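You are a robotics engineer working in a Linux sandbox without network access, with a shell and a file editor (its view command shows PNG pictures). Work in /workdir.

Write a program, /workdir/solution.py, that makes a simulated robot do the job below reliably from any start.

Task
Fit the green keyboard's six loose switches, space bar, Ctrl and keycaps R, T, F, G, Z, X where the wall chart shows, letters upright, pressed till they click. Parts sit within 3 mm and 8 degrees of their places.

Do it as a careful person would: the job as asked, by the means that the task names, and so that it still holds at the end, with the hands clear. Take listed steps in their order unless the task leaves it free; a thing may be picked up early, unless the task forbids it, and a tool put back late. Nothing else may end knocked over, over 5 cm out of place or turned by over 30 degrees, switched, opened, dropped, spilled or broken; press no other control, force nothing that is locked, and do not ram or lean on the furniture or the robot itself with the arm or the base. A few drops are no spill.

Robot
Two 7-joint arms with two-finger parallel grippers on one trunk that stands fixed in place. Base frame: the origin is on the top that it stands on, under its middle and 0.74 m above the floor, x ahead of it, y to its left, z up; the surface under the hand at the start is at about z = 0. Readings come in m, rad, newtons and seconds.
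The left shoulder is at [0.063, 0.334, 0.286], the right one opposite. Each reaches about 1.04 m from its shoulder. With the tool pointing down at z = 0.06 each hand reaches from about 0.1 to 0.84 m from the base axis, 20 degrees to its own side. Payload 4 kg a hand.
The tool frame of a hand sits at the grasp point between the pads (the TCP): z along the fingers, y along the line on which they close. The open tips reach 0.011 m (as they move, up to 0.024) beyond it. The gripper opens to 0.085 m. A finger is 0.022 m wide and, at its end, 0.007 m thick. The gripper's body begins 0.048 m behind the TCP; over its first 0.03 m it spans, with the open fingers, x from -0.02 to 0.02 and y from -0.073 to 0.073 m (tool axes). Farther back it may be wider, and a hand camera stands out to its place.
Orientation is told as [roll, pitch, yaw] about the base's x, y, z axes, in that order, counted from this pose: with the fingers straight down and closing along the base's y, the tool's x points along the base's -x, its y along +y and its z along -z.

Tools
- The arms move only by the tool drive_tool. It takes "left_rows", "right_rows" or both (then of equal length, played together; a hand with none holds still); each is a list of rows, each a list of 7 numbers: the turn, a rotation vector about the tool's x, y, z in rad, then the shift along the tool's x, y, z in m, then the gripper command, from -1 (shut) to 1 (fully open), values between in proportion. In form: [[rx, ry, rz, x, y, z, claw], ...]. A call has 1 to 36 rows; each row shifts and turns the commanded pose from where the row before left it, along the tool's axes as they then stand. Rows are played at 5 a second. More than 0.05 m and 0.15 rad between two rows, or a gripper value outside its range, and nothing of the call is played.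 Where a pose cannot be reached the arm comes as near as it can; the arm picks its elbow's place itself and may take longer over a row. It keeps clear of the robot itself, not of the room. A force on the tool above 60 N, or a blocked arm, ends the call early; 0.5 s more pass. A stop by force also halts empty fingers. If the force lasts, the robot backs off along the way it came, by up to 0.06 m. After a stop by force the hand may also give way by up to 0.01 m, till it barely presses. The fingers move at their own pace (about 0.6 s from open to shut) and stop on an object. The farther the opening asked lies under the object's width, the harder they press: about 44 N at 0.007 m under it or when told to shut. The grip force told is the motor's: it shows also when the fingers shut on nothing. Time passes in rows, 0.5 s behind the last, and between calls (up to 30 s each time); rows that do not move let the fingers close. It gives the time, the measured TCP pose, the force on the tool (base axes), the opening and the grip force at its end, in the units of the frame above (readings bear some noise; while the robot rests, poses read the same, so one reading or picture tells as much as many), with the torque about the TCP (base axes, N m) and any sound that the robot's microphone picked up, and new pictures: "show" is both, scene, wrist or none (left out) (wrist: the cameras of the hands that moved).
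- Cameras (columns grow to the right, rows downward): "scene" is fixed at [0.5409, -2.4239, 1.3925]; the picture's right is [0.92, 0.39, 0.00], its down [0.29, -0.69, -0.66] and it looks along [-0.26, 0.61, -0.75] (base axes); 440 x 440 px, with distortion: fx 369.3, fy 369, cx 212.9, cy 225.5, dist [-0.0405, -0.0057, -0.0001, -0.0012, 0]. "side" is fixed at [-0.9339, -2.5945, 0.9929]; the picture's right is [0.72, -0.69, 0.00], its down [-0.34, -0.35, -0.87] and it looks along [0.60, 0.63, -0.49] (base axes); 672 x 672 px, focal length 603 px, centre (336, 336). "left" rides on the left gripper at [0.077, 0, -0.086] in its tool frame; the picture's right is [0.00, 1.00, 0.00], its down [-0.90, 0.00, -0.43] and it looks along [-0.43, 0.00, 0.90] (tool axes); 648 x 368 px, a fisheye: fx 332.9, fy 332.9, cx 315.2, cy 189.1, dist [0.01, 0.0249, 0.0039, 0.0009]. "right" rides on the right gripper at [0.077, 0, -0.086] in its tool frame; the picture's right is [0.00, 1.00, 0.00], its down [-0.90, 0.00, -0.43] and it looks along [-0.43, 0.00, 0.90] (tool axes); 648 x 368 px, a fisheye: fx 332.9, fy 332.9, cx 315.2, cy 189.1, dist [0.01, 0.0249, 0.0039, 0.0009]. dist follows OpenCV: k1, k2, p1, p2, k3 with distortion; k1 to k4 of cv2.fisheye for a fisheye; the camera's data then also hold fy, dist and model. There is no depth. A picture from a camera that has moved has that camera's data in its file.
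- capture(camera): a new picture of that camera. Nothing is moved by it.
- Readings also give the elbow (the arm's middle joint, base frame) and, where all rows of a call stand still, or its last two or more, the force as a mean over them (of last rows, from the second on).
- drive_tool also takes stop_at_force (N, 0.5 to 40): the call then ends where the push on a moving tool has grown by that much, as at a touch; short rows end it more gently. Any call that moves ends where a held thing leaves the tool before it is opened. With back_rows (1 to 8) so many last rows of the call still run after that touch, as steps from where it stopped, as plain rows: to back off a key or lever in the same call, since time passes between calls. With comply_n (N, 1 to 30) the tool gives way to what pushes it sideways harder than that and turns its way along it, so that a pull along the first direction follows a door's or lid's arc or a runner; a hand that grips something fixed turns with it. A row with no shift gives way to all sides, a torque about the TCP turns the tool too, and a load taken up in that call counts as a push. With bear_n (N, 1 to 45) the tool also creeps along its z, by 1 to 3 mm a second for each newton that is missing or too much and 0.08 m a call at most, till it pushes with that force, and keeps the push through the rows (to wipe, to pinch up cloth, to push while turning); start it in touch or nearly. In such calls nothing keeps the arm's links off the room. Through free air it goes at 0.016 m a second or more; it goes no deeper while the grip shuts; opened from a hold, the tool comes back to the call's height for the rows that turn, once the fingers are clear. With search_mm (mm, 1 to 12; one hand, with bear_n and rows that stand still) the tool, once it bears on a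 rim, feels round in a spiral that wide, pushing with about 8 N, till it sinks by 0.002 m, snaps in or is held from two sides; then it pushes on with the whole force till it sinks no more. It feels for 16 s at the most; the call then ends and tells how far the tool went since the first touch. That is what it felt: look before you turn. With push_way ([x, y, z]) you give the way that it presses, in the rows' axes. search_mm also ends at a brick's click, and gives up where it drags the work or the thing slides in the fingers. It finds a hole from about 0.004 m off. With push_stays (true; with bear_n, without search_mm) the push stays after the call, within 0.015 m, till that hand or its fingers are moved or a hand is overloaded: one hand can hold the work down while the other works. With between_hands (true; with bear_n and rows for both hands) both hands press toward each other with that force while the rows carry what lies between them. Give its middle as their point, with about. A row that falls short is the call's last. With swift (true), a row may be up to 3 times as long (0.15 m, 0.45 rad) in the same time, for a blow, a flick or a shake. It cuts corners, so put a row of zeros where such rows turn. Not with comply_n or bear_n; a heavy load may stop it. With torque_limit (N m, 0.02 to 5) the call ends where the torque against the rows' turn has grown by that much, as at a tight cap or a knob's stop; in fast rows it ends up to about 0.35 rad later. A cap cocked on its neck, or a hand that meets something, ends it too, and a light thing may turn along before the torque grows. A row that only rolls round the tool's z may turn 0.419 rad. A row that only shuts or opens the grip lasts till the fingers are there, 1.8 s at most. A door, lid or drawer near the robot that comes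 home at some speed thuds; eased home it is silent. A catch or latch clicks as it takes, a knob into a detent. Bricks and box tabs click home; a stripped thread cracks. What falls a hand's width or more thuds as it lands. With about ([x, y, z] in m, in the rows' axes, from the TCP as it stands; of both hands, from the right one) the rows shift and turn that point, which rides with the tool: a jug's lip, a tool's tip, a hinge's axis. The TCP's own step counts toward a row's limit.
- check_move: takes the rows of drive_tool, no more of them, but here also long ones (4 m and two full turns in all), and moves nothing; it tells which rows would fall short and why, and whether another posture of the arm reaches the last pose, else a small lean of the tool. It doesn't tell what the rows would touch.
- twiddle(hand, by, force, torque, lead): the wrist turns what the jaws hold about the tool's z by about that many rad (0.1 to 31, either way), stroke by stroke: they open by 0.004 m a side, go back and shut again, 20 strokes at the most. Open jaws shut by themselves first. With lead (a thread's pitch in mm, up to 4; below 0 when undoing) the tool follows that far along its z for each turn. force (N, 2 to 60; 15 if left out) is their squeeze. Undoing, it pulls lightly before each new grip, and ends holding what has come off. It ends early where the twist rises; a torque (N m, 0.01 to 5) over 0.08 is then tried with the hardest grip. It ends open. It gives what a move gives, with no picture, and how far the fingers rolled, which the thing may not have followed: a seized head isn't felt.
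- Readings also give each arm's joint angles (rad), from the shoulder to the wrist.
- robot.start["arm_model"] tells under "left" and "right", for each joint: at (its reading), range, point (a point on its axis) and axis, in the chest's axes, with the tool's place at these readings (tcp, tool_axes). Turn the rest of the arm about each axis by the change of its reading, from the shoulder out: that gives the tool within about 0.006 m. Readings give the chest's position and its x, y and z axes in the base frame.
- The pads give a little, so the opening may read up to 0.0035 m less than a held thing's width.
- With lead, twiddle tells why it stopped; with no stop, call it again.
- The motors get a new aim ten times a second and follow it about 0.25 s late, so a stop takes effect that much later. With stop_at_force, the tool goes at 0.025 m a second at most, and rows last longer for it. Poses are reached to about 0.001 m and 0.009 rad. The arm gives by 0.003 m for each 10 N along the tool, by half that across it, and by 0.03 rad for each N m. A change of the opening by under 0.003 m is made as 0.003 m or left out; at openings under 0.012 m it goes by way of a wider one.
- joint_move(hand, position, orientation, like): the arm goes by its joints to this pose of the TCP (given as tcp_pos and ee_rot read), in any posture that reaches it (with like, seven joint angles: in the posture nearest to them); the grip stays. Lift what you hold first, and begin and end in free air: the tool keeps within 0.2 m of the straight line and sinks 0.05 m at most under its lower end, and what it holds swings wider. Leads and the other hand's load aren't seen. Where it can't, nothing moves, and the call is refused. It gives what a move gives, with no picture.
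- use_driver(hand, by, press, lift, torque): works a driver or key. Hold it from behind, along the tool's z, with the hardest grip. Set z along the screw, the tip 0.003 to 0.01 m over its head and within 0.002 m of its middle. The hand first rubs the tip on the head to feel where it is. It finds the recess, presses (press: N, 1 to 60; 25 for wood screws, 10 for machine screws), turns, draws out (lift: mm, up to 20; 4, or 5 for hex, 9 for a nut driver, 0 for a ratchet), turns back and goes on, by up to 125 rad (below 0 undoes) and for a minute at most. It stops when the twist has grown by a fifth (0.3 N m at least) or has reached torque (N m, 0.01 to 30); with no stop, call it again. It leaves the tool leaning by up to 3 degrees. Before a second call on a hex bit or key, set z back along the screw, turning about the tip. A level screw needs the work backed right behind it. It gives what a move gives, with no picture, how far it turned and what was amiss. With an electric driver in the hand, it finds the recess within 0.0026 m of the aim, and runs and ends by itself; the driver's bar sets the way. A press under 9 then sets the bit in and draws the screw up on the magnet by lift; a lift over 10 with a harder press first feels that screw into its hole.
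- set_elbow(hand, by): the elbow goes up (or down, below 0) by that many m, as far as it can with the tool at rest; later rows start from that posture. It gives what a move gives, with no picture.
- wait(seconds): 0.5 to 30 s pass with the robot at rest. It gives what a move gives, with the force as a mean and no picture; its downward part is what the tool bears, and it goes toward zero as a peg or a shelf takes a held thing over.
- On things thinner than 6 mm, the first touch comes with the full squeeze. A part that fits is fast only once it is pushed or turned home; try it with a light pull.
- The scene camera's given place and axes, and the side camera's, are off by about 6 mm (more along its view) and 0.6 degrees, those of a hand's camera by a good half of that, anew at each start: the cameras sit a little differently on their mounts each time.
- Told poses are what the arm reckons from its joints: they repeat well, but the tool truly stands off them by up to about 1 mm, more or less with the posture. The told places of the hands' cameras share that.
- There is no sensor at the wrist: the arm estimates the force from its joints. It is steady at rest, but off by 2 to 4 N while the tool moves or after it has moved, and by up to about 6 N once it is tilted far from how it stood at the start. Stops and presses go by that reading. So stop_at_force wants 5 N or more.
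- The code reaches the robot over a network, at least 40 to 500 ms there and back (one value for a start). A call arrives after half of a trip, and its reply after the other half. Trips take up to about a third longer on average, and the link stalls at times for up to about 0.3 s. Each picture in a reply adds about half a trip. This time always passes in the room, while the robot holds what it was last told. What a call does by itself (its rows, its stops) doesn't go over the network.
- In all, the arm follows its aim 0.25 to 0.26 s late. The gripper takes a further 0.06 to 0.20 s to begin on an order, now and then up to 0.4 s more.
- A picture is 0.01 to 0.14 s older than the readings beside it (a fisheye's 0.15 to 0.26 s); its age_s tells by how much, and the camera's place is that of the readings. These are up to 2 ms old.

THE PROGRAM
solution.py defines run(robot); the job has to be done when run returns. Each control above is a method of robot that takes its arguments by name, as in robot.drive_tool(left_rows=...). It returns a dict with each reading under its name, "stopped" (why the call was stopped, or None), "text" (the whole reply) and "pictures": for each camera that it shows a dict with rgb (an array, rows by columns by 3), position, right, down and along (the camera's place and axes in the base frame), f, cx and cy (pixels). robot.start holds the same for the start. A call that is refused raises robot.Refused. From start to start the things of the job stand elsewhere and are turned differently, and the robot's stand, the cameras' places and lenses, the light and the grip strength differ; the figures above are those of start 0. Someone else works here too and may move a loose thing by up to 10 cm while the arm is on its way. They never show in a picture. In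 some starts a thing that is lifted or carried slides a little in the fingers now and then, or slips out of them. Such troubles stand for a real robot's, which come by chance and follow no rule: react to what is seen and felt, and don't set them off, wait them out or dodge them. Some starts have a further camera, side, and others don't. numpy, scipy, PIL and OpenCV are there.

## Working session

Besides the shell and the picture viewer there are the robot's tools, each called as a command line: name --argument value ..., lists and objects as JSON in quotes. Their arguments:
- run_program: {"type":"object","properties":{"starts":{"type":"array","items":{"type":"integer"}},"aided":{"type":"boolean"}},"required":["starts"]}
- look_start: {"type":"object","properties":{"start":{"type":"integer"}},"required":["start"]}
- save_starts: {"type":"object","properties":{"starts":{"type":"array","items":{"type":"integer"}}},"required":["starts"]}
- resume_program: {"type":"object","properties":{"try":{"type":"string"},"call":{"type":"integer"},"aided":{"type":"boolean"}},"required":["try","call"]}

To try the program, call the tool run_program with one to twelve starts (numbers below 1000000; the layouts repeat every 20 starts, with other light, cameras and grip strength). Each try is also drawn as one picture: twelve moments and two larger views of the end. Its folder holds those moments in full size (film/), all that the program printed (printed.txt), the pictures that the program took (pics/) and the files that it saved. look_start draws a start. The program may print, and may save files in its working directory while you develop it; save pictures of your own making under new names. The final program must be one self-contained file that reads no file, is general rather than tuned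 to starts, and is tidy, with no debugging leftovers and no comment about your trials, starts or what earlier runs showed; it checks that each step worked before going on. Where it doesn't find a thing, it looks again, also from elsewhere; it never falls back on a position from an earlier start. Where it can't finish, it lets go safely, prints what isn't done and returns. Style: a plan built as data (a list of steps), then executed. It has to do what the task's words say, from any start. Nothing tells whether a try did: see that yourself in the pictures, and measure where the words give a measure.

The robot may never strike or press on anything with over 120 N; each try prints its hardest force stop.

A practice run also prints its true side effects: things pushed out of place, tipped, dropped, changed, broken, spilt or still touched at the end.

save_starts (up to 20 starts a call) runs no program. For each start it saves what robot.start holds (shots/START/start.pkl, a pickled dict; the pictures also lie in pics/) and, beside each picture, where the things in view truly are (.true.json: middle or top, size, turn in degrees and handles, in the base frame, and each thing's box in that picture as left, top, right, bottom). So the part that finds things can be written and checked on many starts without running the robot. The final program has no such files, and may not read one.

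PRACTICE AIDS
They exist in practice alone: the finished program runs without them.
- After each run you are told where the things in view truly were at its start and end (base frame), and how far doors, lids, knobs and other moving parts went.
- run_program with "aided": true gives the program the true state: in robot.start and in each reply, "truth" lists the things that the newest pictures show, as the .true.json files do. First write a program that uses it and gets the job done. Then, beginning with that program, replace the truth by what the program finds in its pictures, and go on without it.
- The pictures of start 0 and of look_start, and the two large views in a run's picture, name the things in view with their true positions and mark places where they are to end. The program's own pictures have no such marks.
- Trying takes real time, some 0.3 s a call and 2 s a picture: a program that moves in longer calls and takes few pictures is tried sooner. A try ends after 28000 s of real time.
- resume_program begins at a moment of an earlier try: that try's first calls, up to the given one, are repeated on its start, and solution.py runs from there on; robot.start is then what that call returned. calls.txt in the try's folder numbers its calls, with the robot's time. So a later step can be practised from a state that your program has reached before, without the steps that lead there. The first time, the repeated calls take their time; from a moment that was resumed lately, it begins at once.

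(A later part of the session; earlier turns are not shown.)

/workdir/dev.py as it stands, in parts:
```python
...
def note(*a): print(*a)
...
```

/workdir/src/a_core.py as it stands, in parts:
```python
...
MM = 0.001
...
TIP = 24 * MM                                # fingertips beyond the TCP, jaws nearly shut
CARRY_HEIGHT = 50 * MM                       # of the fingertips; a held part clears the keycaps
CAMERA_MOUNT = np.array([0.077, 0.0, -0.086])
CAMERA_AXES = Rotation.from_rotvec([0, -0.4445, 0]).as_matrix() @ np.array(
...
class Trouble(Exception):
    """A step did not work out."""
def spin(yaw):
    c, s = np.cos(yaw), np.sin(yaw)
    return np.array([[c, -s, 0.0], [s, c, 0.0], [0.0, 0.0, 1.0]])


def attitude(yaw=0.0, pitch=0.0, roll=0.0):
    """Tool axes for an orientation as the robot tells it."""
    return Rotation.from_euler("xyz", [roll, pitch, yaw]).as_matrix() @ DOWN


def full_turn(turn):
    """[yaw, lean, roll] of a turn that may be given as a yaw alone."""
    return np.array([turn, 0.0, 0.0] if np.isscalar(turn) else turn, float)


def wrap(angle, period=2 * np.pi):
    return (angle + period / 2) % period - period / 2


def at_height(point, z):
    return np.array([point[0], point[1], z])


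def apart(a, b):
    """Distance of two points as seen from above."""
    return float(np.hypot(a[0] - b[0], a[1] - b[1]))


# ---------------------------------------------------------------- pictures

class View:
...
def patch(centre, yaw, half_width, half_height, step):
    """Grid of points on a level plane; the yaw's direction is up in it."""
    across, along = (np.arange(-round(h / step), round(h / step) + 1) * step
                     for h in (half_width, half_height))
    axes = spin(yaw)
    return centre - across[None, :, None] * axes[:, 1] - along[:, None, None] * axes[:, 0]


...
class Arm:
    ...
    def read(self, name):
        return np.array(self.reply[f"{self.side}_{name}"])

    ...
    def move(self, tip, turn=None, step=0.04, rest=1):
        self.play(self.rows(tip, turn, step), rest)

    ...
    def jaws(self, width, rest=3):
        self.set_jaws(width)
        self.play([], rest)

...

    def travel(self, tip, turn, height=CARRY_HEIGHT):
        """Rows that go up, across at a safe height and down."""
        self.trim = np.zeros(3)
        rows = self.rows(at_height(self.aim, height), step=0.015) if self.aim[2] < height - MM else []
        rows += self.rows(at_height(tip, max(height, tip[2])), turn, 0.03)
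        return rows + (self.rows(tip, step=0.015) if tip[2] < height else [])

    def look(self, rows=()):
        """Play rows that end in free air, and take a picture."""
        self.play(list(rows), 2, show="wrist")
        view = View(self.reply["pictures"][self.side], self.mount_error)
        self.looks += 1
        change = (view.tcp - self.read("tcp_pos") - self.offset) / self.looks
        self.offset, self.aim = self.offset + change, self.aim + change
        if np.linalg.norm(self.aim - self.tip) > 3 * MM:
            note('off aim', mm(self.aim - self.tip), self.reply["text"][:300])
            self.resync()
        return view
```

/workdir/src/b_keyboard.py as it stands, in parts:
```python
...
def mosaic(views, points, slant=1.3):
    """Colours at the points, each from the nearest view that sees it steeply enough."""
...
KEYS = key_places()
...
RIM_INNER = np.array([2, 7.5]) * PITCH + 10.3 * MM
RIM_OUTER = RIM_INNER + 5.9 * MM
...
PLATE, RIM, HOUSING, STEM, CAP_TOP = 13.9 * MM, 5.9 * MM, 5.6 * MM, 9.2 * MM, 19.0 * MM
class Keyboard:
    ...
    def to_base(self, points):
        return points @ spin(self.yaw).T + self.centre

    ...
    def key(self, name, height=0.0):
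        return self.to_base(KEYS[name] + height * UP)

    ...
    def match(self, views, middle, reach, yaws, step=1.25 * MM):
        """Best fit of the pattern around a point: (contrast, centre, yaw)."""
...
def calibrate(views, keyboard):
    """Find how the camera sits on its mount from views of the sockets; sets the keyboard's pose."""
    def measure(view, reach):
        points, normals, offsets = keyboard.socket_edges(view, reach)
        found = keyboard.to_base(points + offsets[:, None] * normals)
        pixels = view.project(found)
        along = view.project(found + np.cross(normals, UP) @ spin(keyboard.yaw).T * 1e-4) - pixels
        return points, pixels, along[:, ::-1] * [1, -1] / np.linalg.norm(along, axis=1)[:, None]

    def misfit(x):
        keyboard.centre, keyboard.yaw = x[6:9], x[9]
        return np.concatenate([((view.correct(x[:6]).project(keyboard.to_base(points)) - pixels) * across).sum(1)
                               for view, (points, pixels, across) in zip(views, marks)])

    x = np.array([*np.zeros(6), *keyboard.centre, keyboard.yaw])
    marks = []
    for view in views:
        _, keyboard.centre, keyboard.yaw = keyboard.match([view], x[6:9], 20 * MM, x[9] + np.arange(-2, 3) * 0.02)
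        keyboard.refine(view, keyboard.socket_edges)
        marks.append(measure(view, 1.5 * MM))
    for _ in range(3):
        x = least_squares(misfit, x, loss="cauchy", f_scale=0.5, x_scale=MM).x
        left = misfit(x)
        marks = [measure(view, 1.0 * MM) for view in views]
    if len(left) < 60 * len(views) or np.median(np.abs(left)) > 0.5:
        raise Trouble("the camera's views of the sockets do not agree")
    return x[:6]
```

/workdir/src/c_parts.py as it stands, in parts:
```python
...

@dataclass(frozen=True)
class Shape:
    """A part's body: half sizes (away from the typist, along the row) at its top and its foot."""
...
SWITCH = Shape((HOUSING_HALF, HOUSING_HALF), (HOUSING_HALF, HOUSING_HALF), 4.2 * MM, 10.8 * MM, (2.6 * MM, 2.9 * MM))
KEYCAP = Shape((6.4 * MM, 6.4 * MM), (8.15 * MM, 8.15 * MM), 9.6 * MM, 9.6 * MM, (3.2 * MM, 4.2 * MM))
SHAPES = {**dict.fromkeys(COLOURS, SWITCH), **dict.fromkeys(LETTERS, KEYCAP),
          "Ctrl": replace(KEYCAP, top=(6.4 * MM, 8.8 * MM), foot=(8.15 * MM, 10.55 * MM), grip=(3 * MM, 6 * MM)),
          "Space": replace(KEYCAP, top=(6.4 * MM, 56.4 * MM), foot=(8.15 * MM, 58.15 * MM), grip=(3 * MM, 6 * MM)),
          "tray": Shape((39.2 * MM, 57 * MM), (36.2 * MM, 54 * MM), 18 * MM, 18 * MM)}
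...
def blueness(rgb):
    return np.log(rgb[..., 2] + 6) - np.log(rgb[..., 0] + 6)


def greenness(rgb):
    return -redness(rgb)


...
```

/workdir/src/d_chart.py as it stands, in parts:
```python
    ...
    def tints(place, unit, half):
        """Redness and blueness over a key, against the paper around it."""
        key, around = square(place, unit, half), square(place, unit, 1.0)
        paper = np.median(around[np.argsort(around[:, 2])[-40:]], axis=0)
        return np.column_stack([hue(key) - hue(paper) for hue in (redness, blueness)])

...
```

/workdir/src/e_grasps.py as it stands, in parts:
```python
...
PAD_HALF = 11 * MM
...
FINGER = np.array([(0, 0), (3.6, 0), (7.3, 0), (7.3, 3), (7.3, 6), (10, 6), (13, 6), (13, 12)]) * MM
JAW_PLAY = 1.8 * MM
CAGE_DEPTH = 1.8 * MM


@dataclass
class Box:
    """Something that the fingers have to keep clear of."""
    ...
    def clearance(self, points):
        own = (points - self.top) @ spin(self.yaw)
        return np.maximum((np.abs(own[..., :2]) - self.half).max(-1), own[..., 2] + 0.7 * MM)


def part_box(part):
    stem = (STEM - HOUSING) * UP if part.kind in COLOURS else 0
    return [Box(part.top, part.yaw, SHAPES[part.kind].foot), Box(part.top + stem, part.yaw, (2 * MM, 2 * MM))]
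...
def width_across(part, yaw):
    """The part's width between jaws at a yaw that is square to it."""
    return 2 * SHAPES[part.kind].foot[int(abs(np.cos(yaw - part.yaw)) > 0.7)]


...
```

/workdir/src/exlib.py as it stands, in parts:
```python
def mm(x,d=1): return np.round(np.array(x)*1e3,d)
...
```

View /workdir/v/a.png

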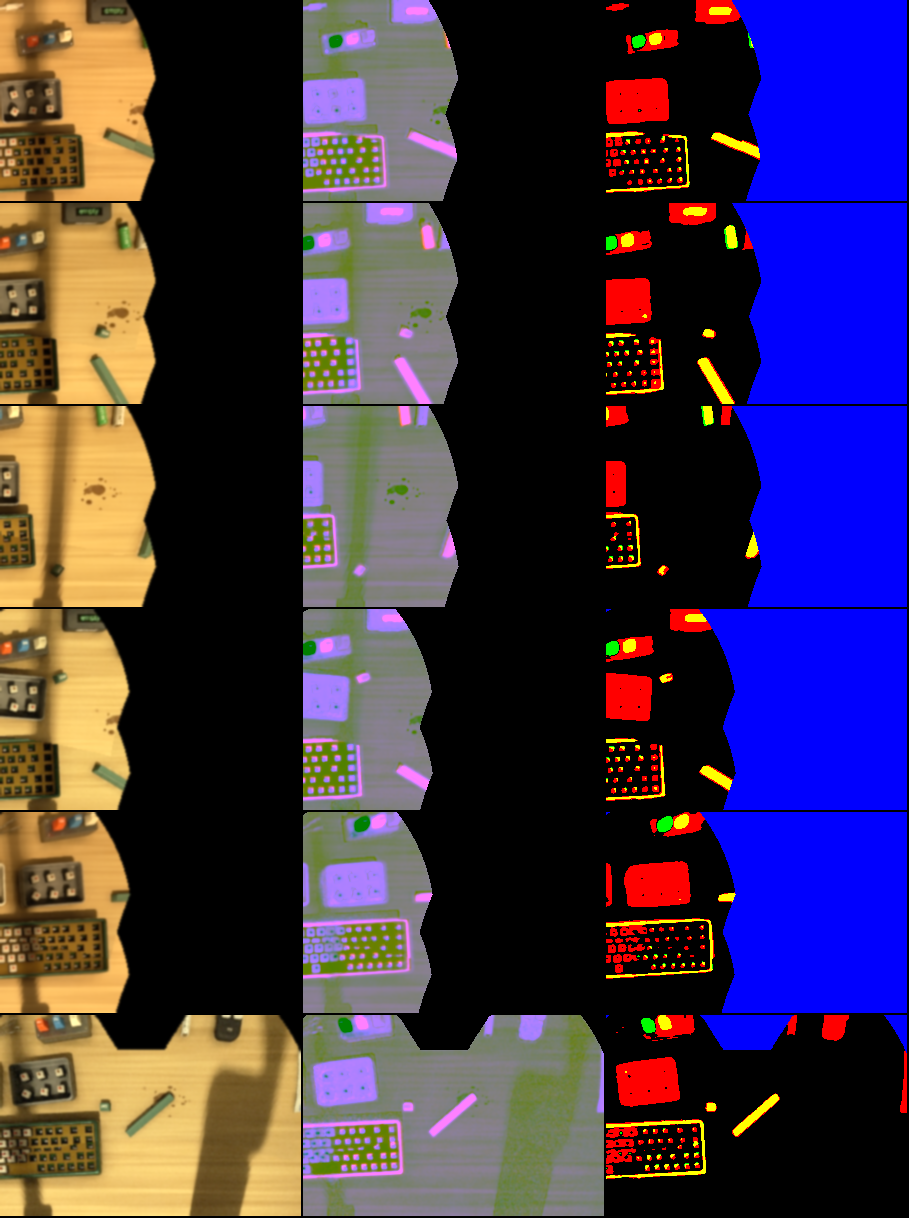

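```bash
cd /workdir && cp -r src src_ctx3 && python - <<'EOF'
import re
def sub(f,a,b):
    s=open(f).read(); assert s.count(a)==1,(f,a,s.count(a)); open(f,'w').write(s.replace(a,b))
f='src/a_core.py'
sub(f,'''CARRY_HEIGHT = 50 * MM                       # of the fingertips; a held part clears the keycaps
''','''WRIST = 0.334                                # from the wrist to the fingertips
SHOULDER = np.array([0.063, -0.334, 0.286])  # the right one
SAFE_HEIGHT = 50 * MM                        # of the fingertips; whatever they hold clears the keycaps
''')
sub(f,'''# ---------------------------------------------------------------- pictures
''','''def bearing(point):
    """Direction of a point from the right shoulder."""
    return float(np.arctan2(*(point - SHOULDER)[1::-1]))


def wrist_allows(point, yaw):
    """Whether the right wrist has that yaw in its range at a point."""
    return -5.7 < yaw - bearing(point) < -0.3


def within_reach(tip, turn):
    """Whether the right arm can fold and twist far enough for a pose."""
    turn = full_turn(turn)
    wrist = tip - WRIST * attitude(*turn)[:, 2]
    return np.linalg.norm(wrist - SHOULDER) > 0.258 and wrist_allows(wrist, turn[0])


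# ---------------------------------------------------------------- pictures
''')
sub(f,'''    def travel(self, tip, turn, height=CARRY_HEIGHT):''','''    def feel_down(self, lowest):
        """Go down in small steps until the fingertips stop following; gives their height."""
        self.trim = np.zeros(3)
        while self.aim[2] > lowest + 0.1 * MM and self.tip[2] < self.aim[2] + 1.3 * MM:
            self.move(at_height(self.aim, max(self.aim[2] - 1.8 * MM, lowest)))
        return self.tip[2]

    def squeeze(self):
        """Shut the jaws in small steps until they hold something; tells whether they do."""
        while self.opening > 9 * MM and not self.grips():
            self.jaws(self.opening - 3.5 * MM, 2)
        if self.grips():
            self.jaws(self.opening - 3 * MM, 2)
        return self.grips()

    def grips(self):
        """Whether the jaws are kept open by something between them."""
        return self.read("grip_force") > 8 and self.opening > (self.claw + 1) * 0.0425 + 0.8 * MM

    def travel(self, tip, turn, height=SAFE_HEIGHT):''')
sub(f,'''        if np.linalg.norm(self.aim - self.tip) > 3 * MM:
            note('off aim', mm(self.aim - self.tip), self.reply["text"][:300])
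''','''        if np.linalg.norm(self.aim - self.tip) > 2 * MM:
            note('off aim', mm(self.aim - self.tip))
''')
f='src/b_keyboard.py'
sub(f,'''    """Find how the camera sits on its mount from views of the sockets; sets the keyboard's pose."""''',
'''    """Find how the camera sits on its mount from views of the sockets, whose height is known.

    Also sets the keyboard's pose.
    """''')
sub(f,'''        keyboard.centre, keyboard.yaw = x[6:9], x[9]
''','''        keyboard.centre, keyboard.yaw = at_height(x[6:8], keyboard.centre[2]), x[8]
''')
sub(f,'''    x = np.array([*np.zeros(6), *keyboard.centre, keyboard.yaw])
    marks = []
    for view in views:
        _, keyboard.centre, keyboard.yaw = keyboard.match([view], x[6:9], 20 * MM, x[9] + np.arange(-2, 3) * 0.02)
''','''    x = np.array([*np.zeros(6), *keyboard.centre[:2], keyboard.yaw])
    marks = []
    for view in views:
        _, keyboard.centre, keyboard.yaw = keyboard.match([view], x[6:8], 20 * MM, x[8] + np.arange(-2, 3) * 0.02)
''')
f='src/c_parts.py'
s=open(f).read()
s+='''

def bare_spots(views, points, radius, tints):
    """Those points of a level grid that have nothing but the table within a radius."""
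    rgb, seen = mosaic(views, points)
    rgb = cv2.GaussianBlur(rgb, (0, 0), 1)
    bare = seen & (blueness(rgb) < tints[0] + 0.2) & (np.abs(greenness(rgb) - tints[1]) < 0.25)
    room = cv2.distanceTransform(np.pad(np.uint8(bare), 1), cv2.DIST_L2, 5)[1:-1, 1:-1]
    return points[room * apart(points[0, 0], points[0, 1]) > radius]
'''
open(f,'w').write(s)
f='src/e_grasps.py'
sub(f,'''@dataclass
class Grasp:''','''def keyboard_boxes(keyboard, point):
    """The keyboard's plate and rim, and what is fitted to it near a point."""
    def box(place, height, half):
        return Box(keyboard.to_base(at_height(place, height)), keyboard.yaw, half)

    middle, half = (RIM_OUTER + RIM_INNER) / 2, (RIM_OUTER - RIM_INNER) / 2
    boxes = [box((0, 0), 0, RIM_OUTER)]
    for side in (-1, 1):
        boxes += [box((side * middle[0], 0), RIM, (half[0], RIM_OUTER[1])),
                  box((0, side * middle[1]), RIM, (RIM_OUTER[0], half[1]))]
    for name in set(KEYS) - keyboard.sockets:
        if name in keyboard.caps:
            boxes.append(box(KEYS[name], CAP_TOP, SHAPES.get(name, KEYCAP).foot))
        elif apart(keyboard.key(name), point) < 0.06:
            boxes += [box(KEYS[name], HOUSING, SWITCH.foot), box(KEYS[name], STEM, (2 * MM, 2 * MM))]
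    return boxes


def ground(points, boxes):
    """Height of the highest box under each point; 0 is the table."""
    return np.max([np.where(box.covers(points), box.top[2], 0) for box in boxes] + [0 * points[..., 2]], axis=0)


@dataclass
class Grasp:''')
sub(f,'''        return np.maximum((np.abs(own[..., :2]) - self.half).max(-1), own[..., 2] + 0.7 * MM)
''','''        return np.maximum((np.abs(own[..., :2]) - self.half).max(-1), own[..., 2] + 0.7 * MM)

    def covers(self, points):
        return np.all(np.abs((points - self.top) @ spin(self.yaw))[..., :2] < np.add(self.half, MM), -1)
''')
s=open(f).read()
s+='''

def leaned_tip(point, yaw, lean):
    """Where the fingertips go to take a part off the table with the hand leaning about the closing line."""
    side = np.sign(lean)
    corner = at_height(point, 1.8 * MM) + side * 4 * MM * spin(yaw)[:, 0]
    return corner + side * PAD_HALF * attitude(yaw, lean)[:, 0]


def plan_fetch(part):
    """The least leaning grasp that the arm can reach on a part near its shoulder."""
    quarters = (1, 3) if part.kind == "Space" else range(4)
    yaws = [wrap(part.yaw + quarter * np.pi / 2) - turns for quarter in quarters for turns in (0, 2 * np.pi)]
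    for lean, yaw in product(sorted(np.linspace(*LEANS, 28), key=abs), yaws):
        tip, turn, width = leaned_tip(part.top, yaw, lean), np.array([yaw, lean, 0]), width_across(part, yaw)
        if abs(lean) > 0.1 and within_reach(tip, turn):
            return Grasp(tip, turn, part.top, width, width + 12 * MM)
    raise Trouble(f"the {part.kind} is out of reach")


def plan_salvage(part, boxes, yaws):
    """A wide grasp from above on a part that lies anyhow, as deep as its surroundings allow."""
    width = 2 * SHAPES[part.kind].foot[0]
    options = []
    for (yaw, cost), spare, offset in product(yaws, np.array([8, 12, 18]) * MM, np.arange(-9, 10, 3) * MM):
        middle, half = part.top + offset * spin(yaw)[:, 0], (width + spare) / 2
        swept = patch(middle, yaw, half + FINGER[:, 0].max(), PAD_HALF, MM)
        out = np.abs((swept - middle) @ spin(yaw)[:, 1])
        under = ground(swept, boxes) - np.where(out > half + 7.3 * MM, 6 * MM, 0)
        lowest = under[out > width / 2 - 2 * MM].max() + 1.2 * MM
        merit = min(part.top[2] - lowest, 7 * MM) + 0.2 * spare - 0.25 * abs(offset) - cost
        if within_reach(middle, yaw):
            options.append((merit, Grasp(at_height(middle, lowest), full_turn(yaw), part.top, width, width + spare)))
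    if not options:
        raise Trouble(f"the {part.kind} is out of reach")
    return max(options, key=lambda option: option[0])[1]
'''
s=s.replace('CAGE_DEPTH = 1.8 * MM\n','CAGE_DEPTH = 1.8 * MM\nLEANS = (-0.45, 0.9)                         # most that the hand leans near the table; the first is on the camera\'s side\n')
open(f,'w').write(s)
EOF
grep -n "CARRY_HEIGHT" src/*.py
```

```text
src/f_job.py:101:            tip = at_height(point + spin(yaw) @ OVERHEAD, CARRY_HEIGHT)
src/f_job.py:244:        view = self.sight_keyboard(lambda: at_height(keyboard.key(key), CARRY_HEIGHT), lambda: keyboard.yaw + turn, marks)
src/f_job.py:297:        view = self.sight_keyboard(lambda: at_height(keyboard.to_base(KEYS[key] + OVERHEAD), CARRY_HEIGHT),
```

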